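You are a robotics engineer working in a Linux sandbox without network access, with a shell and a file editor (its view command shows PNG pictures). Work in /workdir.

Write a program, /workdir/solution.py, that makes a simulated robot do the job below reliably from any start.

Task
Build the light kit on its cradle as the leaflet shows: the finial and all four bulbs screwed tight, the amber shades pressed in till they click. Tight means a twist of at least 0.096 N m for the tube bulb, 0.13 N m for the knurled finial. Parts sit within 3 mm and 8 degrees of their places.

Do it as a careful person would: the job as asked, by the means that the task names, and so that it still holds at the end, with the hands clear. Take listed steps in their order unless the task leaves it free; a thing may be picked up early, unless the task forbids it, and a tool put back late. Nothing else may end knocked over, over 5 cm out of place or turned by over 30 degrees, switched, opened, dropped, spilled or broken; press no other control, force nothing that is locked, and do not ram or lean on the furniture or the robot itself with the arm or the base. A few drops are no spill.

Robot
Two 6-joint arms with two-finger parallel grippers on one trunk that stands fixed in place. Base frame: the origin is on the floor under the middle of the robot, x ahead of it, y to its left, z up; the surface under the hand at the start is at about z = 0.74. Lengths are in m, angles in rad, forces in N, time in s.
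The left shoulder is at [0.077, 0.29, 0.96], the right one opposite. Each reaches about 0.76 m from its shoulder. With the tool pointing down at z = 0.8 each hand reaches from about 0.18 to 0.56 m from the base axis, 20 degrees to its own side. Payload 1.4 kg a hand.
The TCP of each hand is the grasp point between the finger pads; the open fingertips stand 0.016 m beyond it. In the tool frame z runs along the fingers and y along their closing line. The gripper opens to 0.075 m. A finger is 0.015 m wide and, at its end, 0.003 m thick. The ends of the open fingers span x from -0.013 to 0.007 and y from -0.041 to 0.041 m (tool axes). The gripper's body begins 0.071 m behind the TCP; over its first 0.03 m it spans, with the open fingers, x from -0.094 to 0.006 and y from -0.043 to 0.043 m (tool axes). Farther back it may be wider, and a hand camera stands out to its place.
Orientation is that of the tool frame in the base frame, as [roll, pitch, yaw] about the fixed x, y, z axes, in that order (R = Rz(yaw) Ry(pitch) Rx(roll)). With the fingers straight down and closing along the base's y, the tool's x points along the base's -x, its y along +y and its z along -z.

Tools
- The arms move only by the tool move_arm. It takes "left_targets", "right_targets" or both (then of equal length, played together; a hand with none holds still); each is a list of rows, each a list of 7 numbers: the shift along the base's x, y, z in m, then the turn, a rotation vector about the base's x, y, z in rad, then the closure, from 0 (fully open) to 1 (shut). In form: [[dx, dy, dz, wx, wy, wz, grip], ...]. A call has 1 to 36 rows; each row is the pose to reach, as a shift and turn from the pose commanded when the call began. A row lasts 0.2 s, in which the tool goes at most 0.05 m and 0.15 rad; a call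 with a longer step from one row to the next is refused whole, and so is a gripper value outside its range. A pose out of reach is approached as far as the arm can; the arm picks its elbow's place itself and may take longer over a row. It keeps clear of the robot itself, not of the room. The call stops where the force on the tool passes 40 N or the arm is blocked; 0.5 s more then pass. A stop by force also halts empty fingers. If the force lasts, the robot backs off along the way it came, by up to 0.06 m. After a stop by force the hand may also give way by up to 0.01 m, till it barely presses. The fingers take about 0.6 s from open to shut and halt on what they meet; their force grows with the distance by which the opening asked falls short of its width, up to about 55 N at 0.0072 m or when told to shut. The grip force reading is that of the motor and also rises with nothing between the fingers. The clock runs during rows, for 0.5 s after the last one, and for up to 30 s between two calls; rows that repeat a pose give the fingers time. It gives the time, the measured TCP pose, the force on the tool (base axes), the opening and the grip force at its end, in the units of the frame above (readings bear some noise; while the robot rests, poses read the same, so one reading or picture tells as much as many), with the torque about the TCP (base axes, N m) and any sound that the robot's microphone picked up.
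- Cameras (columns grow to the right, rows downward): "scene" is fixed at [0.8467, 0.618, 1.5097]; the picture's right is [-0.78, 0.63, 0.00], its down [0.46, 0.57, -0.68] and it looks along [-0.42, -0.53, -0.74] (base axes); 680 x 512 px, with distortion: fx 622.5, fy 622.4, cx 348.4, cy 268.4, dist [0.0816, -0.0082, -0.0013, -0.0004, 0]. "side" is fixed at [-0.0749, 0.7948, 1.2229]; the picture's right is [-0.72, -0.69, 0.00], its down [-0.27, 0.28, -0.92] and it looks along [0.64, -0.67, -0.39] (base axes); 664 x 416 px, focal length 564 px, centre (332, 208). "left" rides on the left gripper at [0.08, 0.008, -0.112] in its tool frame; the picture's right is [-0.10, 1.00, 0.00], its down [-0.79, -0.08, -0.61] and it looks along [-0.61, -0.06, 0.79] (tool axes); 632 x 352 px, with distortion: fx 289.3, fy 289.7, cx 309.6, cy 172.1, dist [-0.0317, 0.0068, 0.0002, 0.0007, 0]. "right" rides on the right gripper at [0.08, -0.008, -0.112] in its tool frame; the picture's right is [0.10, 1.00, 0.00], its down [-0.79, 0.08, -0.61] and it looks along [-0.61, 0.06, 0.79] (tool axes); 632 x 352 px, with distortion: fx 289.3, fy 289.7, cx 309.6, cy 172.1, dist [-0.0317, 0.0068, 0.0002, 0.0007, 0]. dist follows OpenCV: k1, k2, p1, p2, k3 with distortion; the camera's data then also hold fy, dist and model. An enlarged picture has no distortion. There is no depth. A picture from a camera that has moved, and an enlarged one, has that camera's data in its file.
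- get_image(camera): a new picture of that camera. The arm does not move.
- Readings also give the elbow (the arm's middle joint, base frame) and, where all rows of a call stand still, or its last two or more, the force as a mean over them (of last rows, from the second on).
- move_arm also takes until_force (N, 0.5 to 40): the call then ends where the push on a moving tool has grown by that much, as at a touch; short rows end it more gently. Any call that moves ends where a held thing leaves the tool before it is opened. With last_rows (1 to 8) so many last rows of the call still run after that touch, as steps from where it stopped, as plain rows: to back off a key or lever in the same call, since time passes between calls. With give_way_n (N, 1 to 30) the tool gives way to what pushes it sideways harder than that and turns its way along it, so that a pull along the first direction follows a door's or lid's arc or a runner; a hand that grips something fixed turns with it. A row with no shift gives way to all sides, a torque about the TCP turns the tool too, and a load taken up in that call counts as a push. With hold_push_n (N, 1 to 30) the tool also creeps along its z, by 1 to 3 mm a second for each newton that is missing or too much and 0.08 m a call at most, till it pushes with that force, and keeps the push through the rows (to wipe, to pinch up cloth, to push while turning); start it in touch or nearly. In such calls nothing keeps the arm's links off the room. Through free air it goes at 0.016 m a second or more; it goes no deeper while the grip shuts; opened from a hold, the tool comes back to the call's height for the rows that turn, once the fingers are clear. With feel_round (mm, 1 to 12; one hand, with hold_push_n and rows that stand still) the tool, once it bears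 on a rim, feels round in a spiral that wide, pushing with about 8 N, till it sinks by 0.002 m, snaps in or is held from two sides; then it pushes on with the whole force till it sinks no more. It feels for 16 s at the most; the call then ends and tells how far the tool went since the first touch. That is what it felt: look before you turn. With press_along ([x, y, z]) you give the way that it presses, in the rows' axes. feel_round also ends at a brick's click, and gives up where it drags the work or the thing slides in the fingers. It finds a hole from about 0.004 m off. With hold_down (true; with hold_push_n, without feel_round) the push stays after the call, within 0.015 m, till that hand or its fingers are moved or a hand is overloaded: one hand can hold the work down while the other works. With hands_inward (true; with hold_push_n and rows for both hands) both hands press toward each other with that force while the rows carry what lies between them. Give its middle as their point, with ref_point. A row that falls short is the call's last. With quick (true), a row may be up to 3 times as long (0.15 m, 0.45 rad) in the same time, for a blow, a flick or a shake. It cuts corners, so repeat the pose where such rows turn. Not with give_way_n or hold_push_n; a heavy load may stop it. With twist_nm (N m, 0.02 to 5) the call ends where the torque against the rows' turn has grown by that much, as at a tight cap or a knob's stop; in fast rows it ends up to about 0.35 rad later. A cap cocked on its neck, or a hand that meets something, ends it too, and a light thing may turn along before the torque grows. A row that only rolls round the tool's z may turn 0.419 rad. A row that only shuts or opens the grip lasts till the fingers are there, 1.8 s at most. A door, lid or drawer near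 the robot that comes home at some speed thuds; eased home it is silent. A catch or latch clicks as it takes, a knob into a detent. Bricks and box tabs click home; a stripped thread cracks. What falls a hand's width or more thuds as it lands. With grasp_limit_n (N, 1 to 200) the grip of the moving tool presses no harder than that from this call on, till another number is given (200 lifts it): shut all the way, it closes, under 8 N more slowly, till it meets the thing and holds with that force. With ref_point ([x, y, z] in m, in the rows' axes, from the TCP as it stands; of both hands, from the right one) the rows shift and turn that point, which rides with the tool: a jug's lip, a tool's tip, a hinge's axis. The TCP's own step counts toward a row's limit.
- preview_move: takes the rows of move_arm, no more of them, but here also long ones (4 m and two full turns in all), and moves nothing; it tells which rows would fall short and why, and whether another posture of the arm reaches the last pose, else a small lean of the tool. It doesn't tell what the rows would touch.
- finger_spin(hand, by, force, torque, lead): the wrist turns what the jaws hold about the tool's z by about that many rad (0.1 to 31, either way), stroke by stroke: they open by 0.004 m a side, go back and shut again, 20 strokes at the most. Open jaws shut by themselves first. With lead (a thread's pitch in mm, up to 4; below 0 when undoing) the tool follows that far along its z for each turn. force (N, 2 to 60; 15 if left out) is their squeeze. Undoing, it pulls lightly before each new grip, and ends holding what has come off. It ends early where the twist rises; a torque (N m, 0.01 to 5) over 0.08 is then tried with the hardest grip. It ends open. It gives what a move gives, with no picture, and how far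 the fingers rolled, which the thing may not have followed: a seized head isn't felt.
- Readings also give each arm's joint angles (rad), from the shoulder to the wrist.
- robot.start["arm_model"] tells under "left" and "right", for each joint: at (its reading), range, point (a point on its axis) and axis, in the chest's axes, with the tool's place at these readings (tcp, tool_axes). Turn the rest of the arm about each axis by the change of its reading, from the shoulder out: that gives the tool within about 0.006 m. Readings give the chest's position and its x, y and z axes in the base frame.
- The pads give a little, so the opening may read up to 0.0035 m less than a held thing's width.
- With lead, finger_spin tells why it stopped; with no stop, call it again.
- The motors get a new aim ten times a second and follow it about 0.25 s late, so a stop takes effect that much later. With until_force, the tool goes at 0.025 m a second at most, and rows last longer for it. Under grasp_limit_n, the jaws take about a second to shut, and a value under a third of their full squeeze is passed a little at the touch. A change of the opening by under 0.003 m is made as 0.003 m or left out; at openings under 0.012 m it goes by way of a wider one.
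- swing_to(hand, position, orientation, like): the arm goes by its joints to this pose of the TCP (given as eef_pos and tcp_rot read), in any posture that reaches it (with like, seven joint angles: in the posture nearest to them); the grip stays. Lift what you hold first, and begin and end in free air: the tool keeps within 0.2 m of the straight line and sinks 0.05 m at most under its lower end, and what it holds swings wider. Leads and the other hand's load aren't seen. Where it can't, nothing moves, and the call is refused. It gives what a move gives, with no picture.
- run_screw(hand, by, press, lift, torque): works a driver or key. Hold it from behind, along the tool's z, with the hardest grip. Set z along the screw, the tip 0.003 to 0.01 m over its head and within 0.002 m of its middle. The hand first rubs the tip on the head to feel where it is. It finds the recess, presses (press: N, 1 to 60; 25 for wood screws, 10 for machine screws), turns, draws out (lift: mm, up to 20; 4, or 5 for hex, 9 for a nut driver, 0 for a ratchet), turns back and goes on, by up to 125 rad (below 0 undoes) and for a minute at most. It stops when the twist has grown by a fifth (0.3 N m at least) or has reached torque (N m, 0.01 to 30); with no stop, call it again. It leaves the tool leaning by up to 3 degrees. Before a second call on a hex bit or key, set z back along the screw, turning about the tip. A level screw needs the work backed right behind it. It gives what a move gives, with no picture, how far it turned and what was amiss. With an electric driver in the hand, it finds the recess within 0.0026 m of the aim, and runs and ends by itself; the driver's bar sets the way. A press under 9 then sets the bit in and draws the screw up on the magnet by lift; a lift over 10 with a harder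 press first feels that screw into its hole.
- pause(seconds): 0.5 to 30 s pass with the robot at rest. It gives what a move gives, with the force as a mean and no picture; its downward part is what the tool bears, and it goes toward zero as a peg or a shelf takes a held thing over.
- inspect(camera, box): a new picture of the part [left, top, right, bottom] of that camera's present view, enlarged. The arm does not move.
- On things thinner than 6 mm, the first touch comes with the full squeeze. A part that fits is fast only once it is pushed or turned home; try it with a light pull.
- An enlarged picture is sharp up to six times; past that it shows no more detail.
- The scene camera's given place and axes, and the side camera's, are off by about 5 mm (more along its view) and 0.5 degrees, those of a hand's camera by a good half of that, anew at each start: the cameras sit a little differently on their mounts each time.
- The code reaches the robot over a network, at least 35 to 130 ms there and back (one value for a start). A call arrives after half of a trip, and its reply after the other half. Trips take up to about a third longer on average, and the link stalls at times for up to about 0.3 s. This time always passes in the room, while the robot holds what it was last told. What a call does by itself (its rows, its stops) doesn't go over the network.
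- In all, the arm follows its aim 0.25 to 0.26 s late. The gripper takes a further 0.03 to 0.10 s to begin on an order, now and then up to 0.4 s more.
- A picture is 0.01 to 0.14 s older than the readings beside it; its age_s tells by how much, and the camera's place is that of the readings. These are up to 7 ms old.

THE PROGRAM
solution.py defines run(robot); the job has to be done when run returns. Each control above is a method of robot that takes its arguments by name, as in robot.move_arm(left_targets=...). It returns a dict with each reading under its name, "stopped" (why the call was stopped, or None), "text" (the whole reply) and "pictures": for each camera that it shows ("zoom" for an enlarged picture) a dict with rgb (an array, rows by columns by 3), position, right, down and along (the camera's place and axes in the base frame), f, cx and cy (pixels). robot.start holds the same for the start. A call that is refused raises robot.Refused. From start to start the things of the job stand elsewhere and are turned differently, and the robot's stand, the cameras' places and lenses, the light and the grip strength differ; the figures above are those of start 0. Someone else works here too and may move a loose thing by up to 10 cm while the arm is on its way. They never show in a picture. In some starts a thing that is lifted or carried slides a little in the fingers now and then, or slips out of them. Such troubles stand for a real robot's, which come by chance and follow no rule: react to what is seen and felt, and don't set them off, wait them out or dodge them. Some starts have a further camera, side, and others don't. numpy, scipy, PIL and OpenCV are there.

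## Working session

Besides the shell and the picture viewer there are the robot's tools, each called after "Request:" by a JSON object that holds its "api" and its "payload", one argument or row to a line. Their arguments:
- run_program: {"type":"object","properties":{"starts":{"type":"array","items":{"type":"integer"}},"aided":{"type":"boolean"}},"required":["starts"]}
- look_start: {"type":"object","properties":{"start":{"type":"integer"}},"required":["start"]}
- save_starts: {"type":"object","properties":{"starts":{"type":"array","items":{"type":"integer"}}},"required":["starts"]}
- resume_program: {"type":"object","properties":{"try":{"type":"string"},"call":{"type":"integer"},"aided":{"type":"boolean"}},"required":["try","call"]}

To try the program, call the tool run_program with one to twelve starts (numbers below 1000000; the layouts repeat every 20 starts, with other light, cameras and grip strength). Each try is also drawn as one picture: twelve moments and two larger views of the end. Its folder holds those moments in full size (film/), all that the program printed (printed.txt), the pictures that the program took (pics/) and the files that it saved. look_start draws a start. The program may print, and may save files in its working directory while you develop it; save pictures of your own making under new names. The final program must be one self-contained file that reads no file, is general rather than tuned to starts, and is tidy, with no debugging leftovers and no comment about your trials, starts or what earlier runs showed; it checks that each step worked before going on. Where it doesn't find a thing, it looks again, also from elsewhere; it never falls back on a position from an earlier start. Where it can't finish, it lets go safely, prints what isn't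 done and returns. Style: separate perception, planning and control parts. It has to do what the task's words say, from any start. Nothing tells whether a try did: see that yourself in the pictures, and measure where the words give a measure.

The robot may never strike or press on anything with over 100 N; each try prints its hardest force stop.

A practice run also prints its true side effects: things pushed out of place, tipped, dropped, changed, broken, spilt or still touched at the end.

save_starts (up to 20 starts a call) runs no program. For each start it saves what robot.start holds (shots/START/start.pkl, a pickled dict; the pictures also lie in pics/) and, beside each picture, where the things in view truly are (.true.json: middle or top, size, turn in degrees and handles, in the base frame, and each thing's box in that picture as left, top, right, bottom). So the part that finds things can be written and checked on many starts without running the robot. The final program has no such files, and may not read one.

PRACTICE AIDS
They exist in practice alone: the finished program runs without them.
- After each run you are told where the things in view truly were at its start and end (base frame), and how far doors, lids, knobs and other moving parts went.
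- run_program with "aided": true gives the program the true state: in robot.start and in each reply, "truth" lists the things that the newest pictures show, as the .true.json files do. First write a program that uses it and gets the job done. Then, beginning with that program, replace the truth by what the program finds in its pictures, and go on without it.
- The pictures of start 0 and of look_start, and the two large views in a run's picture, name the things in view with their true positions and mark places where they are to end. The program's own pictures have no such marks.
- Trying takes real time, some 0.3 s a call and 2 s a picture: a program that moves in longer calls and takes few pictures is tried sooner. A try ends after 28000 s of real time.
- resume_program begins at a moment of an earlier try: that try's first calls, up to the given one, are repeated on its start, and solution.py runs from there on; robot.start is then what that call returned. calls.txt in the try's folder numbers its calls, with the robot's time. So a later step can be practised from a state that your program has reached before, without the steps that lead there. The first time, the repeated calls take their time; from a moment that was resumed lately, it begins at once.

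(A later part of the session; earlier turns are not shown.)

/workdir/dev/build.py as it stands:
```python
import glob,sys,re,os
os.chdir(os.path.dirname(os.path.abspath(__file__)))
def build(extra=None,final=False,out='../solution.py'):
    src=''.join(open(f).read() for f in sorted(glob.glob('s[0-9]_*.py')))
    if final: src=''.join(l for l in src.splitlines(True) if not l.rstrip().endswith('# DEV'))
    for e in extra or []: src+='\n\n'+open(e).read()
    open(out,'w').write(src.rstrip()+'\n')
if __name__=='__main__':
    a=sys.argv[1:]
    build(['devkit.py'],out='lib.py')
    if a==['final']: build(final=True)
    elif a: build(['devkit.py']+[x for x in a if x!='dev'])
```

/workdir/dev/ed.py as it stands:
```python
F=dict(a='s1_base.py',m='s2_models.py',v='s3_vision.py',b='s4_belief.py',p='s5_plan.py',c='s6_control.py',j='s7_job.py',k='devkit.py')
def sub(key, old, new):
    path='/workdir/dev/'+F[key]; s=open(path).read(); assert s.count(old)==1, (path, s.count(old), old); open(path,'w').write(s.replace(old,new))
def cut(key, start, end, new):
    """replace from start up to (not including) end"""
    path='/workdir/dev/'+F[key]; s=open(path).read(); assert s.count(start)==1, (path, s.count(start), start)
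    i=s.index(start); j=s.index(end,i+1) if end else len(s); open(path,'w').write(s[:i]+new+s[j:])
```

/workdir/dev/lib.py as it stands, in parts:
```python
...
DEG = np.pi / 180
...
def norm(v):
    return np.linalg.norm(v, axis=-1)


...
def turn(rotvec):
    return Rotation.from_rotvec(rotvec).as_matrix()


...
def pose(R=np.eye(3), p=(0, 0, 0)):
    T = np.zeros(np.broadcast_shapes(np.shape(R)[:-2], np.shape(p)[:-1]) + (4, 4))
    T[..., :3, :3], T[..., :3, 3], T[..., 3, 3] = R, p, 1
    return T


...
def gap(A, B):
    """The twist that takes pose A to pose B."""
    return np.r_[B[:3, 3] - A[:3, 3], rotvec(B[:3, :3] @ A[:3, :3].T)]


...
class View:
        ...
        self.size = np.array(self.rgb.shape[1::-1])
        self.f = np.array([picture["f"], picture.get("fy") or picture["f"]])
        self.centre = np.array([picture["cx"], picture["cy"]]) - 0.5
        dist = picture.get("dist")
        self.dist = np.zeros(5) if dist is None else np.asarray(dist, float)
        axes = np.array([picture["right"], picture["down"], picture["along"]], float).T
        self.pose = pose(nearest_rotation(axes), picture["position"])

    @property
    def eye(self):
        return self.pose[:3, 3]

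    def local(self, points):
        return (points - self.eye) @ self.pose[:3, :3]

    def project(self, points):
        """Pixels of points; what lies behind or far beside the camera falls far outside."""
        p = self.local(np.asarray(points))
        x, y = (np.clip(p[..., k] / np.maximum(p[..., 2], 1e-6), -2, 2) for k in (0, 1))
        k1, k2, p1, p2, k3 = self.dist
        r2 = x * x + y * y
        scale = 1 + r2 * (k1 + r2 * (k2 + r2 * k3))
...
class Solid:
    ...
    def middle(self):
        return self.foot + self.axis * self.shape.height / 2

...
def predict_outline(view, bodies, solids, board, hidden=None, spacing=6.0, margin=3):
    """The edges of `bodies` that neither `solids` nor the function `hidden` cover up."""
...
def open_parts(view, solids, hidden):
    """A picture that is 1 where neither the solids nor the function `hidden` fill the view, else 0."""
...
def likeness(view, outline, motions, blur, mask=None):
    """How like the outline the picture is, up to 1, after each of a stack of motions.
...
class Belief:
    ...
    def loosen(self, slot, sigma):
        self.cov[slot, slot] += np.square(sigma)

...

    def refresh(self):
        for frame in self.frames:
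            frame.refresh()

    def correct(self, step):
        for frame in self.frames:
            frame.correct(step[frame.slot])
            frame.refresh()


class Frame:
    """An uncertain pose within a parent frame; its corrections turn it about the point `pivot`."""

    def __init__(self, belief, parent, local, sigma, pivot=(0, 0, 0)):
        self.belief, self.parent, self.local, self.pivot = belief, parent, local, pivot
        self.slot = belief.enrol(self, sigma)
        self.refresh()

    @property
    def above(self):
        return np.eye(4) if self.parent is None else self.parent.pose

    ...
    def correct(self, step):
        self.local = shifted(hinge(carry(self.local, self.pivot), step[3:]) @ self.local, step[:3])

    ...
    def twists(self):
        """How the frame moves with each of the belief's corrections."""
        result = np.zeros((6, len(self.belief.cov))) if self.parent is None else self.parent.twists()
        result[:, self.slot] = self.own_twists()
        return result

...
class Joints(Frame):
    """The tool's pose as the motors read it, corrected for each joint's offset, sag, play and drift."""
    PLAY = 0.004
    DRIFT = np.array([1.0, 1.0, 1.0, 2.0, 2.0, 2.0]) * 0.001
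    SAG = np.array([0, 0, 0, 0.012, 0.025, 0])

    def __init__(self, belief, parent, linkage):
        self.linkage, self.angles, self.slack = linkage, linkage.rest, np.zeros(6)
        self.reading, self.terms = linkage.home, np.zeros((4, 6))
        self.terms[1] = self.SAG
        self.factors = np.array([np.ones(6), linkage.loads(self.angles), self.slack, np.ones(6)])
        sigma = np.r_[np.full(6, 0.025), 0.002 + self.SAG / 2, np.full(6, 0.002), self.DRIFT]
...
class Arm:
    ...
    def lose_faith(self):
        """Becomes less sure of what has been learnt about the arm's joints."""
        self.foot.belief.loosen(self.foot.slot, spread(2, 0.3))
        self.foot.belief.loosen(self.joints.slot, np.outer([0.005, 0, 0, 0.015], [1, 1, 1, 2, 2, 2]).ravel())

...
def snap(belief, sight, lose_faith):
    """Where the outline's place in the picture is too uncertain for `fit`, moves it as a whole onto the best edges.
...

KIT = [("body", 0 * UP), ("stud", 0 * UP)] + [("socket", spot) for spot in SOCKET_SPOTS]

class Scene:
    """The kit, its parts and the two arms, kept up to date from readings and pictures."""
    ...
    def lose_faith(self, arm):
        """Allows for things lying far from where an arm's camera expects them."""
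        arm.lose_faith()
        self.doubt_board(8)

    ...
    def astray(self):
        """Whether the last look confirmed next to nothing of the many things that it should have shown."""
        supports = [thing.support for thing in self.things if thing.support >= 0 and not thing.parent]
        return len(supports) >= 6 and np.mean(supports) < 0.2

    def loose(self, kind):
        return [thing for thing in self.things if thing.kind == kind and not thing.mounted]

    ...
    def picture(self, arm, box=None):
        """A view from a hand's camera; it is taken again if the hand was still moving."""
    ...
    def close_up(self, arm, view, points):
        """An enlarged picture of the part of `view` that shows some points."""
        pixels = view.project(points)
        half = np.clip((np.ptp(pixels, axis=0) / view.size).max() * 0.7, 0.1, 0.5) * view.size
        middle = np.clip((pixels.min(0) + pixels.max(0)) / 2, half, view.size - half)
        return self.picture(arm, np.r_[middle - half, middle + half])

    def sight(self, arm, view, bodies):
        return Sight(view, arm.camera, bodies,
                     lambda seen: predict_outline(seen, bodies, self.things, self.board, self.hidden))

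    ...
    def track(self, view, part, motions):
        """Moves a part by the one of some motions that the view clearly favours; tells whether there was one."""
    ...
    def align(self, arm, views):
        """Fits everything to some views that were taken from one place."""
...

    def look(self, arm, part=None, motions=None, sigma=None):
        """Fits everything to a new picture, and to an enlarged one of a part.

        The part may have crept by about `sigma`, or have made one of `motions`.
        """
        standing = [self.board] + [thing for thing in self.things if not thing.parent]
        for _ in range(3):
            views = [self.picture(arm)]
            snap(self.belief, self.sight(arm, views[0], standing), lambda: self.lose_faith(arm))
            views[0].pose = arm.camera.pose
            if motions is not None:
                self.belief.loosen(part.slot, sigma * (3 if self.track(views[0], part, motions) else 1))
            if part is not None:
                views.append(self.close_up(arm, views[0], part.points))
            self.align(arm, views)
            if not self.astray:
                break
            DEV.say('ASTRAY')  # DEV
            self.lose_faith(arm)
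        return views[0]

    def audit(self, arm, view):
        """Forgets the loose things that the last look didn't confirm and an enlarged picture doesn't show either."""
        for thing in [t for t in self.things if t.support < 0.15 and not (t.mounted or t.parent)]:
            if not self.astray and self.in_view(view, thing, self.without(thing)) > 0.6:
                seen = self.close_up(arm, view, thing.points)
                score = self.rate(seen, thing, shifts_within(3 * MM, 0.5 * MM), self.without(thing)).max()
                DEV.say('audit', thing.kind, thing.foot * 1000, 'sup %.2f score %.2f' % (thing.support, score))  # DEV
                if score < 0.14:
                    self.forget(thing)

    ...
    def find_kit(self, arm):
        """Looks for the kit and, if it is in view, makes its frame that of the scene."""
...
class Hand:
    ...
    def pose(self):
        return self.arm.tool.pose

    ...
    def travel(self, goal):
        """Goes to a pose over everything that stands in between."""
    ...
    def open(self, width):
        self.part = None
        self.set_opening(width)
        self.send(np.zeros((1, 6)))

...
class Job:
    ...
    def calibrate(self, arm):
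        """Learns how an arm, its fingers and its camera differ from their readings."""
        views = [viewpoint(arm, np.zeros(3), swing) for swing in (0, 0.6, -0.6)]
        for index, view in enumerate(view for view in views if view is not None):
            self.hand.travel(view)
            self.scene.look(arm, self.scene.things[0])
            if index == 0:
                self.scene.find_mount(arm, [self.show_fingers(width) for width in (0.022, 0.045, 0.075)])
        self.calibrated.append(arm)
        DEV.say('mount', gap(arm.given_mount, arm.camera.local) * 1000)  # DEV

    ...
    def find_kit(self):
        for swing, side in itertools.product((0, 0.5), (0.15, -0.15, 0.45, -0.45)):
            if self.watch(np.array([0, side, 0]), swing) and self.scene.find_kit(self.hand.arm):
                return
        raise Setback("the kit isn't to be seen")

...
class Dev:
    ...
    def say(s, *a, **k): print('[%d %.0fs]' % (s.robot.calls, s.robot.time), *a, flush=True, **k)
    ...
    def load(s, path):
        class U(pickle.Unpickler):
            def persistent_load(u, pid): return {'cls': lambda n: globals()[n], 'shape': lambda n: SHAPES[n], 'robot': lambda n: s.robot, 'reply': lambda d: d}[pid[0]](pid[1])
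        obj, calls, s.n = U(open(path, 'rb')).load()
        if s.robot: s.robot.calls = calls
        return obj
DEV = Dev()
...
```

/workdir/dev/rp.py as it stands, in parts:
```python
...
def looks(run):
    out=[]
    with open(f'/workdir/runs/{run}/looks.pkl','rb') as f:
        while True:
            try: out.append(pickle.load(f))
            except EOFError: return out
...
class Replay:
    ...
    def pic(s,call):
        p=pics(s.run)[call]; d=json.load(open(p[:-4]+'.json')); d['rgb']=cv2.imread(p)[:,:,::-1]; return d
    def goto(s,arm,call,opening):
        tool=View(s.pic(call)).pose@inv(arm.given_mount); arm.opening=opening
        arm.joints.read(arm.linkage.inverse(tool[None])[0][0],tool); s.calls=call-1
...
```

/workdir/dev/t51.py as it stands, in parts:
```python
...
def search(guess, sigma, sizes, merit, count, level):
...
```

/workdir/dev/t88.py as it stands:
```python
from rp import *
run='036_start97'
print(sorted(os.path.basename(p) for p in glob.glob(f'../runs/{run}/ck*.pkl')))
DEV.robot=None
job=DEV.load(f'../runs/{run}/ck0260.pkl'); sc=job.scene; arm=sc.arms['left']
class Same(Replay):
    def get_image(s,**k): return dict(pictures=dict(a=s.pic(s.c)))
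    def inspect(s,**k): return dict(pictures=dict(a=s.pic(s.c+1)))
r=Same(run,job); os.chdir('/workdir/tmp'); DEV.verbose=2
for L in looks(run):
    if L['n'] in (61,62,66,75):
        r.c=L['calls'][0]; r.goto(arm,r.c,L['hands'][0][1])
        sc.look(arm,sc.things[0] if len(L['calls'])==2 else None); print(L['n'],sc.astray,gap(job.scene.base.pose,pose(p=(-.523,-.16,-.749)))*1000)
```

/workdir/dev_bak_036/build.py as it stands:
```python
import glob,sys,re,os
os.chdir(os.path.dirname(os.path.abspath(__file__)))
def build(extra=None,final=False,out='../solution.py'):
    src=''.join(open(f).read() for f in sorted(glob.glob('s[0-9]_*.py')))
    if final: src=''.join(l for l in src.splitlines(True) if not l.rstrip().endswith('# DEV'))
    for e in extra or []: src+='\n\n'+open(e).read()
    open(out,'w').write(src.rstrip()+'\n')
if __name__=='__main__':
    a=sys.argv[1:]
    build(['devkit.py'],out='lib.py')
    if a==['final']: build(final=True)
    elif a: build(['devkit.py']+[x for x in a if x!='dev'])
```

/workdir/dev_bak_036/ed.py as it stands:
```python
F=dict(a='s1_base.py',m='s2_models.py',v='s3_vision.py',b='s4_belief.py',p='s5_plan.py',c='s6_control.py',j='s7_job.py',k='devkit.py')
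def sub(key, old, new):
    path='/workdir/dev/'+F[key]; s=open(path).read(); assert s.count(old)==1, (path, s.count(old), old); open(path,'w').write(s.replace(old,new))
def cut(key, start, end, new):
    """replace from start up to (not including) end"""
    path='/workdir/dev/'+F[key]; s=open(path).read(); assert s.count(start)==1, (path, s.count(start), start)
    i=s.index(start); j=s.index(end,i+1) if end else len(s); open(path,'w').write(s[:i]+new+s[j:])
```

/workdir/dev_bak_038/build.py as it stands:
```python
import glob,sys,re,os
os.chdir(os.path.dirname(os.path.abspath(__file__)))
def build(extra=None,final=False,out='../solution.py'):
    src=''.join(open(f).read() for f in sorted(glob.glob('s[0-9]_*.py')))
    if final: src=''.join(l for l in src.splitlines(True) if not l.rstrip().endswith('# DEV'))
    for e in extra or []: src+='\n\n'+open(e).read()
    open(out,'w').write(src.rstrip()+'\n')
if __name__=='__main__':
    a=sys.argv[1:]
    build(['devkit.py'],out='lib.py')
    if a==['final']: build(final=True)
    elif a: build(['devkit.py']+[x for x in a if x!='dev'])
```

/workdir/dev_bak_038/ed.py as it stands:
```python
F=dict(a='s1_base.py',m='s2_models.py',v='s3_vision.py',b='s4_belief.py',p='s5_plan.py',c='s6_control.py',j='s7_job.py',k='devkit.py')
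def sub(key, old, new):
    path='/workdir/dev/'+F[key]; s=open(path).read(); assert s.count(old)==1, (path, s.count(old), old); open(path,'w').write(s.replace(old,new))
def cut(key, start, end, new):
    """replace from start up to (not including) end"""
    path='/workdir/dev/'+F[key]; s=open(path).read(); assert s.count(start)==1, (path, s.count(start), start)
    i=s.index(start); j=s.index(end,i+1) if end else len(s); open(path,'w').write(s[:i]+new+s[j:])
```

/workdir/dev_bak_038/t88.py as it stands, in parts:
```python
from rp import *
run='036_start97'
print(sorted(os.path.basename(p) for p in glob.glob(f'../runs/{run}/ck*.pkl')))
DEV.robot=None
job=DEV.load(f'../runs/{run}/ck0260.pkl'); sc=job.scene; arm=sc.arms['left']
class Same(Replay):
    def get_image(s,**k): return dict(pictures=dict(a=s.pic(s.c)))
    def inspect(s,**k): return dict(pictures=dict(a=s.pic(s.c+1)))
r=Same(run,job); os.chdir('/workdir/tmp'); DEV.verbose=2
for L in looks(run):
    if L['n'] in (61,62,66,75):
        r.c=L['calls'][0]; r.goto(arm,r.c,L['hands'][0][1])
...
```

View /workdir/tmp/a.png

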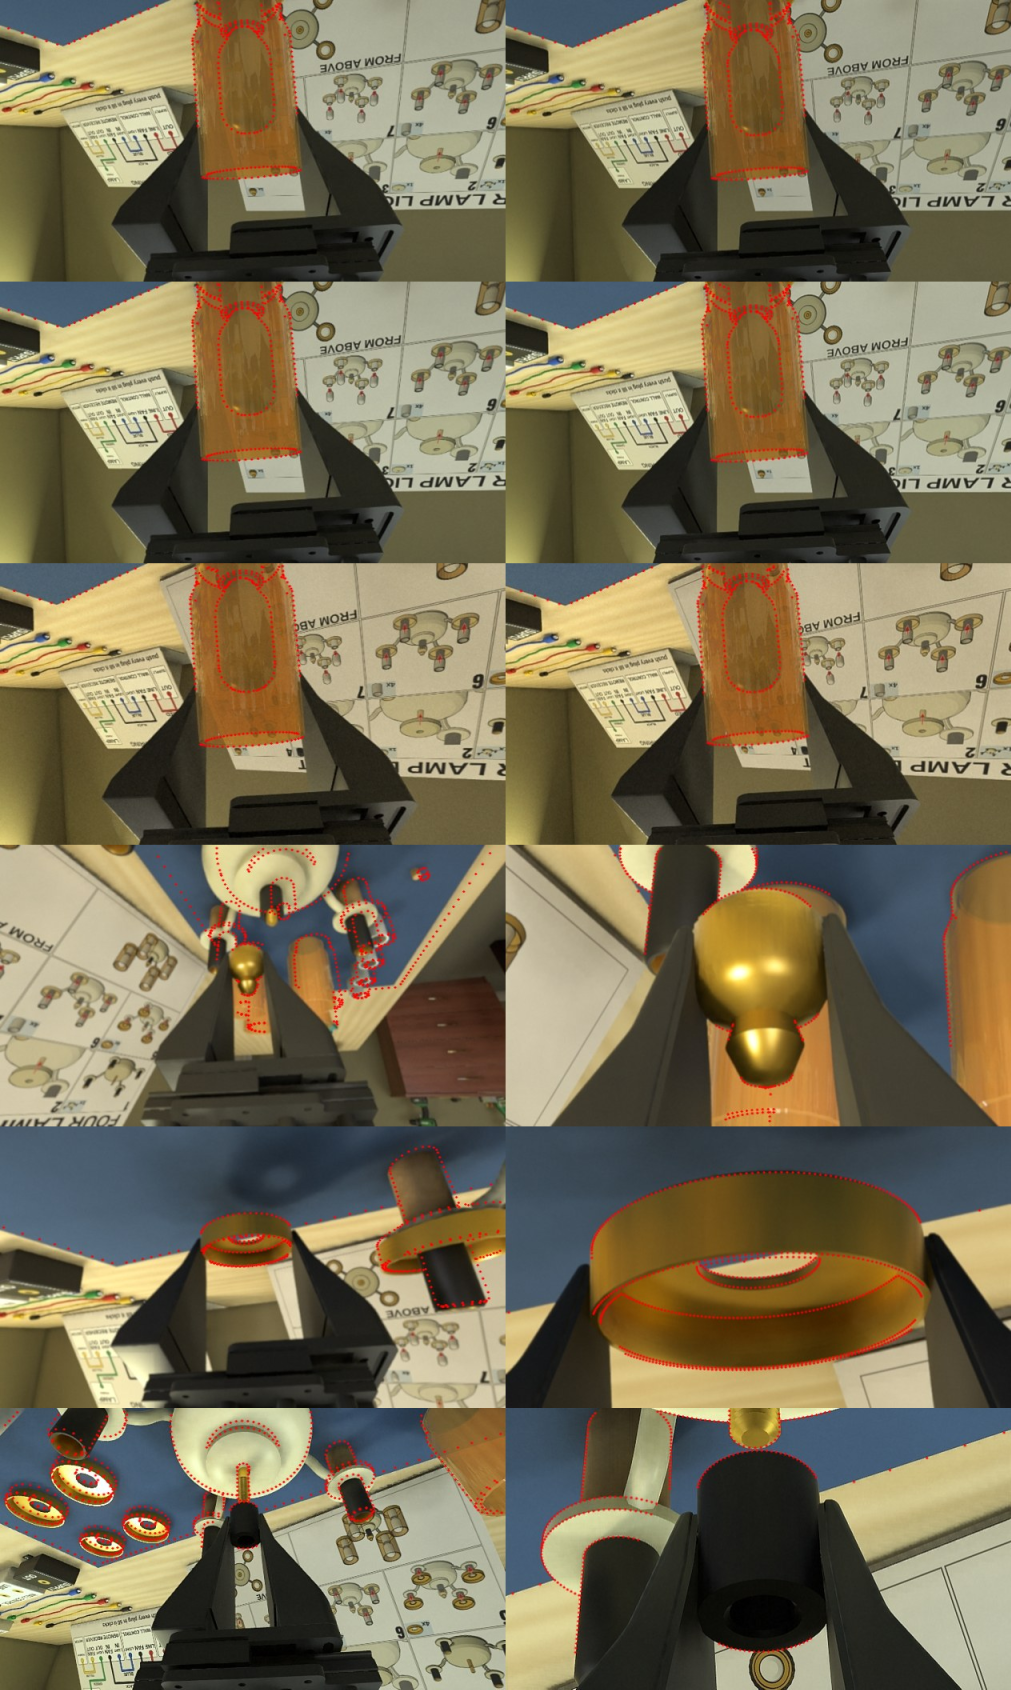

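```bash
cd /workdir/dev; cp lib.py lib_old.py; PYTHONPATH=. python3 - <<'E'
from ed import *
sub('b','''    def refresh(self):
        for frame in self.frames:
            frame.refresh()

''','''    def snapshot(self):
        """Gives a function that takes back all corrections made from now on."""
        cov, estimates = self.cov.copy(), [getattr(frame, frame.ESTIMATE).copy() for frame in self.frames]

        def restore():
            self.cov = cov.copy()
            for frame, estimate in zip(self.frames, estimates):
                setattr(frame, frame.ESTIMATE, estimate.copy())
            self.refresh()

        return restore

    def refresh(self):
        for frame in self.frames:
            frame.refresh()

''')
sub('b','''its corrections turn it about the point `pivot`."""
''','''its corrections turn it about the point `pivot`."""
    ESTIMATE = "local"      # the attribute that they change
''')
sub('b','''    PLAY = 0.004
''','''    ESTIMATE = "terms"
    PLAY = 0.004
''')
sub('b','np.mean(supports) < 0.2\n','np.mean(supports) < 0.28\n')
cut('b','    def look(self, arm, part=None','    def audit(','''    def landmarks(self, view):
        """Sets of bodies by which to place a view: all that stand, then some groups of neighbours that it shows well."""
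        standing = [thing for thing in self.things if not thing.parent]
        yield [self.board] + standing
        owners = predict_outline(view, standing, self.things, self.board, self.hidden).owner
        spots, shown = np.array([thing.middle[:2] for thing in standing]), np.bincount(owners, minlength=len(standing))
        near = norm(spots[:, None] - spots) < 0.115
        for _ in range(4):
            group = near[(near @ shown).argmax()]
            yield [self.board, *itertools.compress(standing, group)]
            shown = shown * np.where(group, 0.2, 1)

    def look(self, arm, part=None, motions=None, sigma=None):
        """Fits everything to a new picture, and to an enlarged one of a part; a fit that goes astray is taken back.

        The part may have crept by about `sigma`, or have made one of `motions`.
        """
        view, restore = self.picture(arm), self.belief.snapshot()
        for bodies in self.landmarks(view):
            snap(self.belief, self.sight(arm, view, bodies), lambda: self.lose_faith(arm))
            view.pose = arm.camera.pose
            if motions is not None:
                self.belief.loosen(part.slot, sigma * (3 if self.track(view, part, motions) else 1))
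            self.align(arm, [view] if part is None else [view, self.close_up(arm, view, part.points)])
            if not self.astray:
                break
            DEV.say('ASTRAY')  # DEV
            restore()
            self.lose_faith(arm)
            view = self.picture(arm)
        return view

''')
E
python3 build.py
cat > t92.py <<'E'
"""first look of the second arm, with errors drawn from the prior"""
import sys
if sys.argv[1]=='old':
    import lib_old; sys.modules['lib']=lib_old
from rp import *
class Same(Replay):
    def get_image(s,**k): return dict(pictures=dict(a=s.pic(s.c)))
    def inspect(s,**k): return dict(pictures=dict(a=s.pic(s.c+1)))
os.chdir('/workdir/tmp'); rng=np.random.default_rng(0)
said=[]; DEV.say=lambda *a,**k: said.append(a[0]); DEV.looked=lambda *a,**k: None
for st in sys.argv[2:]:
    run='038_start'+st; LL=looks(run); first=next(i for i,L in enumerate(LL) if L['arm']=='right')
    cks=sorted(glob.glob(f'../runs/{run}/ck*.pkl')); ck=[c for c in cks if int(c[-8:-4])<LL[first]['calls'][0]][-1]
    out=[]
    for k in range(6):
        L=LL[first+((0,3,6) if st=='105' else (0,1,2))[k%3]]
        DEV.robot=None; job=DEV.load(ck); sc=job.scene; arm=sc.arms['right']; r=Same(run,job)
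        r.c=L['calls'][0]; r.goto(arm,r.c,L['hands'][1][1])
        if k>=3:
            step=np.zeros(len(sc.belief.cov))
            for f in (arm.foot,arm.joints,arm.tool,arm.camera): step[f.slot]=rng.normal(size=len(f.slot))*np.sqrt(sc.belief.cov.diagonal()[f.slot])*1.2
            sc.belief.correct(step)
        before=arm.camera.pose; said.clear(); t=time.time()
        sc.look(arm,sc.things[0])
        s=np.nanmean([t.support for t in sc.things]); g=gap(before,arm.camera.pose)
        out.append('%.2f/%d(%.0f,%.0f)'%(s,said.count('ASTRAY'),norm(g[:3])*1000,norm(g[3:])/DEG))
    print(st,*out,flush=True)
E
(python3 t92.py old 105 97 99 101 102 104 106 107 108 109 110 111 > ../tmp/old.txt 2>&1 &) ; time python3 t92.py new 105 97 99 101 102 104 106 107 108 109 110 111; sleep 5; cat ../tmp/old.txt
```

```text
105 0.14/5(0,0) 0.58/3(57,8) 0.12/5(0,0) 0.11/5(0,0) 0.09/5(0,0) 0.79/0(42,5)
97 0.81/0(14,4) 0.79/0(15,3) 0.85/0(15,4) 0.82/0(30,12) 0.39/0(23,10) 0.81/1(26,13)
99 0.76/0(9,1) 0.76/0(16,1) 0.82/0(4,1) 0.76/0(25,3) 0.45/4(36,7) 0.79/0(25,4)
101 0.82/0(8,3) 0.81/0(13,3) 0.82/0(9,2) 0.51/0(15,8) 0.74/0(28,4) 0.63/0(23,10)
102 0.81/0(25,3) 0.82/0(23,3) 0.83/0(29,3) 0.68/2(56,5) 0.81/0(46,8) 0.07/5(0,0)
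104 0.78/0(12,2) 0.80/0(17,2) 0.78/0(6,2) 0.34/1(28,10) 0.79/0(21,4) 0.75/0(29,7)
106 0.81/0(16,3) 0.81/0(14,3) 0.82/0(16,3) 0.82/0(14,8) 0.81/0(24,4) 0.83/2(40,7)
107 0.81/0(6,0) 0.82/0(7,1) 0.82/0(5,0) 0.79/0(22,5) 0.82/0(36,2) 0.81/1(29,6)
108 0.79/0(29,7) 0.34/0(33,7) 0.82/0(20,7) 0.77/0(25,4) 0.07/5(0,0) 0.31/0(40,7)
109 0.71/0(24,3) 0.81/0(22,2) 0.83/0(26,5) 0.67/1(22,6) 0.80/0(17,4) 0.28/0(30,1)
110 0.79/0(17,5) 0.76/0(24,4) 0.82/0(11,5) 0.79/1(33,10) 0.68/0(23,7) 0.81/0(37,11)
111 0.63/0(44,4) 0.50/0(53,4) 0.57/2(37,4) 0.14/5(0,0) 0.15/5(0,0) 0.09/5(0,0)
105 0.11/3(34,5) 0.56/2(59,9) 0.26/0(24,8) 0.11/3(11,5) 0.15/3(6,5) 0.79/0(42,5)
97 0.81/0(14,4) 0.79/0(15,3) 0.85/0(15,4) 0.82/0(30,12) 0.39/0(23,10) 0.82/1(26,13)
99 0.76/0(9,1) 0.76/0(16,1) 0.82/0(4,1) 0.76/0(25,3) 0.28/0(31,7) 0.79/0(25,4)
101 0.82/0(8,3) 0.81/0(13,3) 0.82/0(9,2) 0.51/0(15,8) 0.74/0(28,4) 0.63/0(23,10)
102 0.81/0(25,3) 0.82/0(23,3) 0.83/0(29,3) 0.25/0(53,3) 0.81/0(46,8) 0.21/2(23,4)
104 0.78/0(12,2) 0.80/0(17,2) 0.78/0(6,2) 0.77/1(35,10) 0.79/0(21,4) 0.75/0(29,7)
106 0.81/0(16,3) 0.81/0(14,3) 0.82/0(16,3) 0.82/0(14,8) 0.81/0(24,4) 0.13/3(34,2)
107 0.81/0(6,0) 0.82/0(7,1) 0.82/0(5,0) 0.79/0(22,5) 0.82/0(36,2) 0.81/1(29,6)
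108 0.79/0(29,7) 0.34/0(33,7) 0.82/0(20,7) 0.77/0(25,4) 0.06/3(16,6) 0.31/0(40,7)
109 0.71/0(24,3) 0.81/0(22,2) 0.83/0(26,5) 0.66/1(23,6) 0.80/0(17,4) 0.28/0(30,1)
110 0.79/0(17,5) 0.76/0(24,4) 0.82/0(11,5) 0.77/2(33,10) 0.68/0(23,7) 0.81/0(37,11)
111 0.63/0(44,4) 0.50/0(53,4) 0.23/0(24,4) 0.15/3(14,3) 0.35/2(70,10) 0.48/1(35,9)
real	1m55.060s
user	1m58.827s
sys	0m0.904s
```

```bash
cd /workdir/dev; sed -n 299,484p s3_vision.py
```

```text
def pixel_rays(view):
    """The rays of every second pixel, and a function that spreads a value for each of them over the picture."""
    pixels = np.stack(np.meshgrid(*(np.arange(0, size, 2) for size in view.size)), -1)
    return view.rays(pixels.reshape(-1, 2)), lambda values: cv2.resize(
        np.float32(values).reshape(pixels.shape[:2]), view.size.tolist())


def open_parts(view, solids, hidden):
    """A picture that is 1 where neither the solids nor the function `hidden` fill the view, else 0."""
    rays, picture = pixel_rays(view)
    filled = hidden(view, view.eye + 0.25 * rays)
    for solid in solids:
        filled[solid.trace(view.eye, rays)[0]] = True
    return cv2.erode(picture(~filled), np.ones((5, 5)))


def strange_parts(view, board, mask):
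    """A picture that is 1 where the hue is not that of the board, or of the table beside it, else 0."""
    rays, picture = pixel_rays(view)
    ground = ground_points(view.eye, rays, board)
    on_board, near_board = (picture(board.covers(ground, margin)) > 0.5 for margin in (0, 0.02))
    hue = np.log(view.smooth + 10)
    hue -= hue.mean(2, keepdims=True)
    strange = np.ones(mask.shape, np.float32)
    for zone in (on_board, ~on_board):
        if len(usual := hue[zone & near_board & (mask > 0.5)]):
            strange[zone] = np.clip(norm(hue[zone] - np.median(usual, 0)) / 0.1 - 1, 0, 1)
    return cv2.morphologyEx(strange, cv2.MORPH_OPEN, np.ones((5, 5)))


class Patch:
    """The pixels of a view that show neither the ground nor a known thing."""

    def __init__(self, view, board, mask):
        pixels = np.argwhere(mask[::6, ::6] > 0.5)[:, ::-1] * 6
        strange = strange_parts(view, board, mask)[pixels[:, 1], pixels[:, 0]]
        self.eye, self.rays, self.gain = view.eye, view.rays(pixels), (2 * strange - 1) / (strange.sum() + 50)

    def share(self, solid, motions):
        """How much of it a solid covers after each of a stack of motions, less the ground that it covers."""
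        return np.array([self.gain[Solid(solid.kind, at).trace(self.eye, self.rays)[0]].sum()
                         for at in motions @ solid.pose])


def climb(guess, level, sigma, sizes, merit):
    """The solid near a guess that a function of (solid, motions, size of the search) rates highest.

    It is sought at random in rounds of some sizes. It rests on a level, or may stay over that if `sigma` lets it rise.
    """
    chance = np.random.default_rng(0)
    for size in sizes:
        twists = size * sigma * np.vstack([np.zeros(6), chance.normal(size=(150, 6))])
        motions = shifted(hinge(guess.middle, twists[:, 3:]), twists[:, :3])
        found = guess.shape.lowest(motions @ guess.pose) - level
        kept = np.maximum(found, 0) * (sigma[2] > 0)
        motions = shifted(motions, np.outer(kept - found, UP))
        guess = Solid(guess.kind, motions[np.argmax(merit(guess, motions, size) - 3 * kept)] @ guess.pose)
    return guess


def sample(picture, pixels):
    return cv2.remap(picture, pixels.astype(np.float32), None, cv2.INTER_NEAREST)


def likeness(view, outline, motions, blur, mask=None):
    """How like the outline the picture is, up to 1, after each of a stack of motions.

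    Colours are compared `blur` pixels to either side of it, and only where `mask` is 1.
    """
    if not len(outline):
        return np.zeros(len(motions))
    pixels = view.project(carry(motions, outline.points))
    before, after = (view.colours(pixels + side * blur * outline.normals) for side in (-1, 1))
    signed, size = ((after - before) * unit(outline.step)).sum(2), norm(after - before)
    tint = np.log((before + after + 40) / (2 * outline.before + outline.step + 40))
    shade = tint.mean(2)
    alike = np.exp(-(shade / 0.7) ** 2 - (norm(tint - shade[..., None]) / 0.45) ** 2)
    agreement = (2 * signed - size) * np.where(2 * signed > size, alike, 1)
    merit = np.where(outline.known, agreement, 0.5 * size) / (size + 20)
    seen = view.inside(pixels) * 1.0
    if mask is not None:
        seen *= sample(mask, pixels)
    return (np.maximum(merit, -0.3) * seen).sum(1) / (0.7 * seen.sum(1) + 0.3 * len(outline) + 10)


def sharpness(view, outline, motions, blur, clear):
    """How many points of the outline lie on edges of any brightness after each of a stack of motions; and of how many.

    Edges count more where the hue changes (toward amber, into a `clear` thing) and where the motions move them.
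    """
    if not len(outline):
        return 0, 0
    pixels = view.project(carry(motions, outline.points))
    across, along = blur * outline.normals, blur * outline.normals[:, ::-1] * (1, -1)
    before, after, left, right = (view.colours(pixels + offset) for offset in (-across, across, -along, along))
    tint, expected = np.log((after + 15) / (before + 15)), np.log1p(outline.step / (outline.before + 15))
    if clear:
        hue = np.maximum(0.7 * (tint[..., 0] - tint[..., 2]) * np.sign(expected[:, 0] - expected[:, 2]), 0)
    else:
        hue = norm(tint - tint.mean(2, keepdims=True)) + 0.04
    size = norm(after - before)
    merit = np.maximum(size - 2 * norm(right - left), 0) / (size + 15) * (0.2 + 0.8 * hue / (hue + 0.08))
    travel = pixels - pixels.mean(0)
    moving = np.abs((travel * outline.normals).sum(2)).sum(0) / (norm(travel).sum(0) + 1e-9)
    crowding = np.maximum(1 - norm(outline.pixels[:, None] - outline.pixels) / 4, 0).sum(1)
    weight = view.inside(pixels) * (0.3 + 0.7 * moving) / crowding
    return (merit * weight).sum(1), weight.sum(1)


def grid(low, high, step):
    """Spots on the ground that fill a rectangle."""
    x, y = (np.arange(a + step / 2, b, step) for a, b in zip(low, high))
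    return np.stack(np.meshgrid(x, y, 0.0), -1).reshape(-1, 3)


def shifts_within(reach, step):
    """A stack of level shifts."""
    return pose(p=grid([-reach - step / 2] * 2, [reach + step / 2] * 2, step))


def rest_poses(kind, fallen):
    """The poses in which a kind of part can be found over the origin; only the upright one unless it has fallen."""
    shape, upright = SHAPES[kind], pose(p=UP * HOLDER_FLOOR * (kind == "bulb"))
    directions = range(96, 270 if shape.ends_alike else 456, 12)
    lying = [shape.resting(0 * UP, np.pi / 2, a * DEG) for a in directions]
    return [upright] + fallen * (lying + [shape.resting(0 * UP, np.pi)] * (kind in ("cap", "cup", "shade")))


def scan(view, mask, strange, kind, rests, region, ground):
    """Poses within a rectangle, and how well the view shows a thing of some kind in each.

    The thing has to stand out in the picture `strange`. The function `ground` tells the height under spots.
    """
    tile, step = 0.06, (2.5 if len(rests) == 1 or SHAPES[kind].radius < 0.015 else 4) * MM
    poses, scores, offsets = [np.eye(4)[None]], [[0]], grid([-tile / 2] * 2, [tile / 2] * 2, step)
    for centre, level, rest in itertools.product(grid(region[0], np.add(region[1], tile / 2), tile), (0, TABLE), rests):
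        solid = Solid(kind, shifted(rest, centre + UP * level))
        shifts = offsets[(ground(centre + offsets) == level) & ((centre + offsets)[:, :2] < region[1]).all(1)]
        if not len(shifts) or not view.inside(view.project(solid.middle), -60):
            continue
        body = view.project(shifts[:, None] + solid.middle + 0.8 * (solid.points[::5] - solid.middle))
        filling = sample(strange * mask, body).sum(1) / (0.7 * sample(mask, body).sum(1) + 0.1 * body.shape[1])
        shifts, filling = shifts[filling > 0.5], np.minimum(filling[filling > 0.5], 1)
        if len(shifts):
            under = Board(pose(p=centre + (0, 10 * (level < 0), 0)))
            outline = predict_outline(view, [solid], [solid], under, spacing=1200 * step, margin=-40)
            outline.known[:] = True
            poses.append(shifted(solid.pose, shifts))
            scores.append(filling * likeness(view, outline, pose(p=shifts), 600 * step, mask))
    return np.vstack(poses), np.concatenate(scores)


class Guesses:
    """The results of scans of one view for some kinds of parts."""

    def __init__(self, scans):
        self.kinds = np.array([kind for kind, (_, scores) in scans.items() for _ in scores[scores > 0.1]], str)
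        self.poses = np.vstack([np.zeros((0, 4, 4))] + [poses[scores > 0.1] for poses, scores in scans.values()])
        self.scores = np.concatenate([[]] + [scores[scores > 0.1] for _, scores in scans.values()])
        self.radii, heights = np.reshape([(SHAPES[kind].radius, SHAPES[kind].height) for kind in self.kinds], (-1, 2)).T
        self.middles = self.poses[:, :3, 3] + self.poses[:, :3, 2] * heights[:, None] / 2
        self.bounds = np.hypot(self.radii, heights / 2)

    def like(self, solid):
        return (self.kinds == solid.kind) & (norm(self.middles - solid.middle) < 1.2 * self.radii) & \
            (self.poses[:, :3, 2] @ solid.axis > 0.8)

    def drop(self, solid):
        self.scores[self.like(solid)] = 0

    def explain(self, view, mask):
        """Weakens the guesses whose middles lie where a mask is 0."""
        columns, rows = np.clip(view.project(self.middles), 0, view.size - 1).astype(int).T
        self.scores *= 0.3 + 0.7 * mask[rows, columns]

    def rivals(self, view, kinds):
        """The best guess of some kinds, followed by other good ones for the same patch of the view."""
        scores, rivals = self.scores * np.isin(self.kinds, kinds), []
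        if scores.max(initial=0) > 0.1:
            best, least = scores.argmax(), 0.6 * scores.max()
            apart = norm(np.cross(self.middles - view.eye, unit(self.middles[best] - view.eye)))
            scores[apart > 0.5 * (self.bounds + self.bounds[best])] = 0
            while len(rivals) < 5 and scores.max() > least:
                rivals.append(Solid(str(self.kinds[scores.argmax()]), self.poses[scores.argmax()]))
                scores[self.like(rivals[-1])] = 0
        return rivals
```

```bash
cd /workdir/dev; PYTHONPATH=. python3 - <<'E'
from ed import *
sub('b','''KIT = [(''','''def search(belief, sight, mask):
    """Where even `snap` fails, tries many poses of the camera at random, round by round nearer to the best ones."""
    view, chance, best = sight.view, np.random.default_rng(0), np.zeros((1, 6))
    view.pose = sight.camera.pose
    outline = sight.predict(view)
    outline = outline[::1 + len(outline) // 250]
    twist = sight.bodies[0].twists() - sight.camera.twists()
    doubt = twist @ belief.cov @ twist.T
    for size in np.geomspace(2, 0.1, 8):
        trials = chance.choice(best, 4000) + size * chance.multivariate_normal(np.zeros(6), doubt, 4000)
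        scores = likeness(view, outline, pose(turn(trials[:, 3:]), trials[:, :3]), 2 + 3 * size, mask)
        best = trials[np.argsort(-scores)[:40]]
    DEV.say('SEARCH %.2f' % scores.max(), best[0] * 1000)  # DEV
    belief.correct(belief.cov @ twist.T @ np.linalg.solve(doubt, best[0]))


KIT = [(''')
cut('b','    def landmarks(self, view):','    def audit(','''    def look(self, arm, part=None, motions=None, sigma=None):
        """Fits everything to a new picture, and to an enlarged one of a part; a fit that goes astray is taken back.

        The part may have crept by about `sigma`, or have made one of `motions`.
        """
        standing, restore = [self.board] + [thing for thing in self.things if not thing.parent], self.belief.snapshot()
        for attempt in range(3):
            view = self.picture(arm)
            sight = self.sight(arm, view, standing)
            if attempt:
                self.lose_faith(arm)
                search(self.belief, sight, open_parts(view, [], self.hidden))
            else:
                snap(self.belief, sight, lambda: self.lose_faith(arm))
            view.pose = arm.camera.pose
            if motions is not None:
                self.belief.loosen(part.slot, sigma * (3 if self.track(view, part, motions) else 1))
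            self.align(arm, [view] if part is None else [view, self.close_up(arm, view, part.points)])
            if not self.astray:
                break
            DEV.say('ASTRAY')  # DEV
            restore()
        return view

''')
sub('b','np.random.default_rng(0), np.zeros((1, 6))','np.random.default_rng(), np.zeros((1, 6))')
E
python3 build.py; (python3 t92.py new 105 111 108 102 > ../tmp/n1.txt 2>&1 &) ; time python3 t92.py new 97 99 101 104 106 107 109 110; sleep 20; cat ../tmp/n1.txt
```

```text
97 0.81/0(14,4) 0.79/0(15,3) 0.85/0(15,4) 0.82/0(36,3) 0.79/1(69,12) 0.83/0(27,5)
99 0.76/0(9,1) 0.76/0(16,1) 0.82/0(4,1) 0.75/0(28,9) 0.73/0(22,9) 0.79/0(22,9)
101 0.82/0(8,3) 0.81/0(13,3) 0.82/0(9,2) 0.80/0(24,2) 0.82/0(20,5) 0.75/0(18,5)
104 0.78/0(12,2) 0.80/0(17,2) 0.78/0(6,2) 0.66/0(11,8) 0.77/0(31,2) 0.80/1(19,12)
106 0.81/0(16,3) 0.81/0(14,3) 0.82/0(16,3) 0.77/0(31,6) 0.80/0(30,9) 0.75/0(13,6)
107 0.81/0(6,0) 0.82/0(7,1) 0.82/0(5,0) 0.40/0(30,8) 0.81/0(17,5) 0.77/0(26,6)
109 0.71/0(24,3) 0.81/0(22,2) 0.83/0(26,5) 0.72/1(41,5) 0.81/0(26,7) 0.84/0(45,5)
110 0.79/0(17,5) 0.76/0(24,4) 0.82/0(11,5) 0.78/0(22,3) 0.80/0(43,6) 0.82/1(30,10)
105 0.79/1(46,9) 0.73/1(60,9) 0.78/1(34,9) 0.78/1(66,10) 0.78/1(93,14) 0.79/0(42,5)
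111 0.63/0(44,4) 0.50/0(53,4) 0.78/1(37,4) 0.51/0(50,10) 0.72/1(68,10) 0.76/1(46,12)
108 0.79/0(29,7) 0.34/0(33,7) 0.82/0(20,7) 0.76/0(29,10) 0.76/1(72,13) 0.81/1(45,10)
102 0.81/0(25,3) 0.82/0(23,3) 0.83/0(29,3) 0.81/1(36,9) 0.77/0(36,5) 0.84/1(42,9)
real	0m59.184s
user	0m57.973s
sys	0m1.203s
```

```bash
cd /workdir/dev; PYTHONPATH=. python3 - <<'E'
from ed import *
cut('b','    def look(self, arm, part=None','    def audit(','''    def find_camera(self, arm):
        """Finds a hand's camera among the things, though it may be far from where it is believed to be."""
        view = self.picture(arm)
        search(self.belief, self.sight(arm, view, self.standing), open_parts(view, [], self.hidden))

    def look(self, arm, part=None, motions=None, sigma=None):
        """Fits everything to a new picture, and to an enlarged one of a part; a fit that goes astray is taken back.

        The part may have crept by about `sigma`, or have made one of `motions`.
        """
        restore = self.belief.snapshot()
        for attempt in range(3):
            if attempt:
                self.lose_faith(arm)
                self.find_camera(arm)
            view = self.picture(arm)
            snap(self.belief, self.sight(arm, view, self.standing), lambda: self.lose_faith(arm))
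            view.pose = arm.camera.pose
            if motions is not None:
                self.belief.loosen(part.slot, sigma * (3 if self.track(view, part, motions) else 1))
            self.align(arm, [view] if part is None else [view, self.close_up(arm, view, part.points)])
            if not self.astray:
                break
            DEV.say('ASTRAY')  # DEV
            restore()
        return view

''')
sub('b','''    def loose(self, kind):''','''    @property
    def standing(self):
        """The bodies that no hand carries."""
        return [self.board] + [thing for thing in self.things if not thing.parent]

    def loose(self, kind):''')
sub('b','''"""Where even `snap` fails, tries many poses of the camera at random, round by round nearer to the best ones."""''',
 '''"""Where the camera's pose is too uncertain even for `snap`, tries many at random, ever nearer to the best ones."""''')
sub('b','''    outline = outline[::1 + len(outline) // 250]
''','''    if len(outline) < 100:
        return
    outline = outline[::1 + len(outline) // 250]
''')
sub('j','''            self.hand.travel(view)
            self.scene.look(arm, self.scene.things[0])''','''            self.hand.travel(view)
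            self.scene.find_camera(arm)
            self.scene.look(arm, self.scene.things[0])''')
E
python3 build.py; sed -i 's/        sc.look(arm,sc.things\[0\])/        sc.find_camera(arm); sc.look(arm,sc.things[0])/' t92.py
(python3 t92.py new 105 111 108 102 97 99 > ../tmp/n1.txt 2>&1 &) ; time python3 t92.py new 101 104 106 107 109 110; sleep 10; cat ../tmp/n1.txt; python3 t88.py 2>&1 | tail -30
```

```text
101 0.82/0(8,3) 0.81/0(13,3) 0.82/0(9,2) 0.82/0(23,1) 0.74/0(52,10) 0.78/0(22,5)
104 0.78/0(12,2) 0.80/0(17,2) 0.78/0(6,2) 0.78/0(28,9) 0.80/0(9,11) 0.73/0(25,10)
106 0.82/0(16,3) 0.81/0(14,3) 0.83/0(16,3) 0.81/0(24,5) 0.82/0(17,6) 0.80/0(28,6)
107 0.81/0(6,0) 0.82/0(7,1) 0.82/0(5,0) 0.80/0(17,10) 0.78/0(20,3) 0.81/0(23,12)
109 0.71/0(24,3) 0.81/0(22,2) 0.82/0(26,5) 0.71/0(34,7) 0.80/0(45,8) 0.80/0(41,11)
110 0.79/0(17,5) 0.76/0(24,4) 0.82/0(11,5) 0.78/0(52,9) 0.75/0(14,7) 0.76/0(26,4)
105 0.79/0(46,9) 0.75/0(60,9) 0.78/0(34,9) 0.79/0(66,10) 0.78/0(93,14) 0.79/0(42,5)
111 0.75/0(49,4) 0.69/0(58,4) 0.78/0(37,4) 0.75/0(52,11) 0.72/0(68,10) 0.77/0(46,12)
108 0.79/0(29,7) 0.74/0(40,7) 0.82/0(20,7) 0.79/0(29,10) 0.73/0(72,13) 0.81/0(45,10)
102 0.82/0(25,3) 0.82/0(23,3) 0.83/0(29,3) 0.81/0(36,9) 0.77/0(36,5) 0.83/0(42,9)
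97 0.81/0(14,4) 0.79/0(15,3) 0.85/0(15,4) 0.82/0(45,6) 0.78/0(40,9) 0.83/0(24,8)
99 0.76/0(9,1) 0.76/0(16,1) 0.82/0(4,1) 0.76/0(30,9) 0.77/0(27,5) 0.79/0(26,7)
['ck0083.pkl', 'ck0109.pkl', 'ck0260.pkl', 'ck0266.pkl', 'ck0282.pkl', 'ck0291.pkl', 'ck0316.pkl', 'ck0391.pkl', 'ck0434.pkl']
[263 0s] SURPRISE 25 [22 20] [5.13 5.84]
[263 0s] look 61 left 1236 pts 0.35 bulb0.03
61 False [ 25.92 -32.33   0.84   0.03  -0.52  15.89]
[269 0s] look 62 left 1040 pts 0.78
62 False [ 30.26 -45.66   0.55   0.12  -0.6   32.99]
[279 0s] look 63 left 1159 pts 0.79
66 False [ 32.91 -46.85   0.92   0.12  -0.49  34.35]
[310 0s] SURPRISE 364 [-6 46] [1.38 1.36]
[310 0s] moving 2.9194104966738768
[310 0s] look 64 left 1083 pts 0.10 sleeve0.04 sleeve0.05 cup0.00 shade0.23 shade0.07 sleeve0.00 sleeve0.00 shade0.10
[310 0s] ASTRAY
[310 0s] moving 2.9194104966738768
[310 0s] SEARCH 0.22 [ 23.28 -12.39  29.96 -27.16 -87.05  -5.6 ]
[310 0s] moving 2.9194104966738768
[310 0s] look 65 left 1100 pts 0.27 shade0.21
75 False [ 35.93 -46.37   0.93   0.11  -0.45  31.28]
real	2m12.197s
user	2m0.023s
sys	0m9.646s
```

```bash
cd /workdir/dev; cat > t93.py <<'E'
"""find_kit with errors drawn from the prior"""
import sys,types
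from rp import *
class Same(Replay):
    def get_image(s,**k): return dict(pictures=dict(a=s.pic(s.c)))
    def inspect(s,**k): return dict(pictures=dict(a=s.pic(s.z)))
os.chdir('/workdir/tmp'); rng=np.random.default_rng(0)
said=[]; DEV.say=lambda *a,**k: said.append(a[0]); DEV.looked=lambda *a,**k: None
start=pickle.load(open('/workdir/shots/0/start.pkl','rb'))
if sys.argv[1]=='search':
    look=Scene.look
    def look2(s,arm,part=None,*a):
        if part is None: s.find_camera(arm)
        return look(s,arm,part,*a)
    Scene.look=look2
for st in sys.argv[2:]:
    run='038_start'+st; LL=looks(run); DEV.robot=None; old=DEV.load(sorted(glob.glob(f'../runs/{run}/ck*.pkl'))[0])
    out=[]
    for k in range(4):
        sc=Scene(types.SimpleNamespace(start=start)); arm=sc.arms['left']; arm.given_mount=old.scene.arms['left'].given_mount; arm.camera.local=arm.given_mount
        r=Same(run,types.SimpleNamespace(scene=sc)); r.c,r.z=LL[1]['calls']; r.goto(arm,r.c,0.075)
        if k:
            step=np.zeros(len(sc.belief.cov))
            for f in (arm.foot,arm.joints,arm.tool,arm.camera): step[f.slot]=rng.normal(size=len(f.slot))*np.sqrt(sc.belief.cov.diagonal()[f.slot])*1.2
            sc.belief.correct(step)
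        ok=sc.find_kit(arm); g=gap(LL[1]['cam'],arm.camera.pose)
        out.append('%.2f(%.0f,%.0f)'%(np.nanmean([t.support for t in sc.things]),norm(g[:3])*1000,norm(g[3:])/DEG) if ok else 'FAIL')
    print(st,*out,flush=True)
E
S="97 99 101 102 104 105 106 107 108 109 110 111"; (python3 t93.py search $S > ../tmp/n1.txt 2>&1 &) ; time python3 t93.py plain $S; sleep 75; cat ../tmp/n1.txt
```

```text
97 0.85(0,0) 0.77(0,0) FAIL 0.85(0,0)
99 0.86(0,0) FAIL FAIL 0.77(0,0)
101 0.86(0,0) 0.84(0,0) 0.71(0,0) FAIL
102 0.84(0,0) FAIL 0.83(0,0) FAIL
104 0.84(0,0) 0.84(0,0) 0.84(0,0) 0.70(0,0)
105 0.86(0,0) 0.86(0,0) 0.86(0,0) FAIL
106 0.88(0,0) 0.88(0,0) 0.88(0,0) FAIL
107 0.88(0,0) 0.88(0,0) FAIL 0.88(0,0)
108 0.86(0,0) 0.80(0,0) FAIL 0.82(0,0)
109 0.88(0,0) 0.87(0,0) 0.86(0,0) 0.87(0,0)
110 0.86(0,0) 0.72(0,0) 0.79(0,0) FAIL
111 0.87(0,0) 0.87(0,0) 0.87(0,0) FAIL
97 0.85(0,0) 0.77(0,0) FAIL 0.85(0,0)
99 0.86(0,0) FAIL FAIL 0.77(0,0)
101 0.86(0,0) 0.84(0,0) 0.71(0,0) FAIL
102 0.85(0,0) FAIL 0.83(0,0) FAIL
104 0.84(0,0) 0.84(0,0) 0.84(0,0) 0.70(0,0)
105 0.86(0,0) 0.86(0,0) 0.86(0,0) FAIL
106 0.88(0,0) 0.88(0,0) 0.88(0,0) FAIL
107 0.88(0,0) 0.88(0,0) 0.87(0,0) 0.88(0,0)
108 0.87(0,0) 0.80(0,0) FAIL 0.82(0,0)
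109 0.88(0,0) 0.87(0,0) 0.85(0,0) 0.87(0,0)
110 0.86(0,0) 0.72(0,0) 0.79(0,0) FAIL
111 0.87(0,0) 0.87(0,0) 0.87(0,0) FAIL
real	3m55.159s
user	3m38.255s
sys	0m13.651s
```

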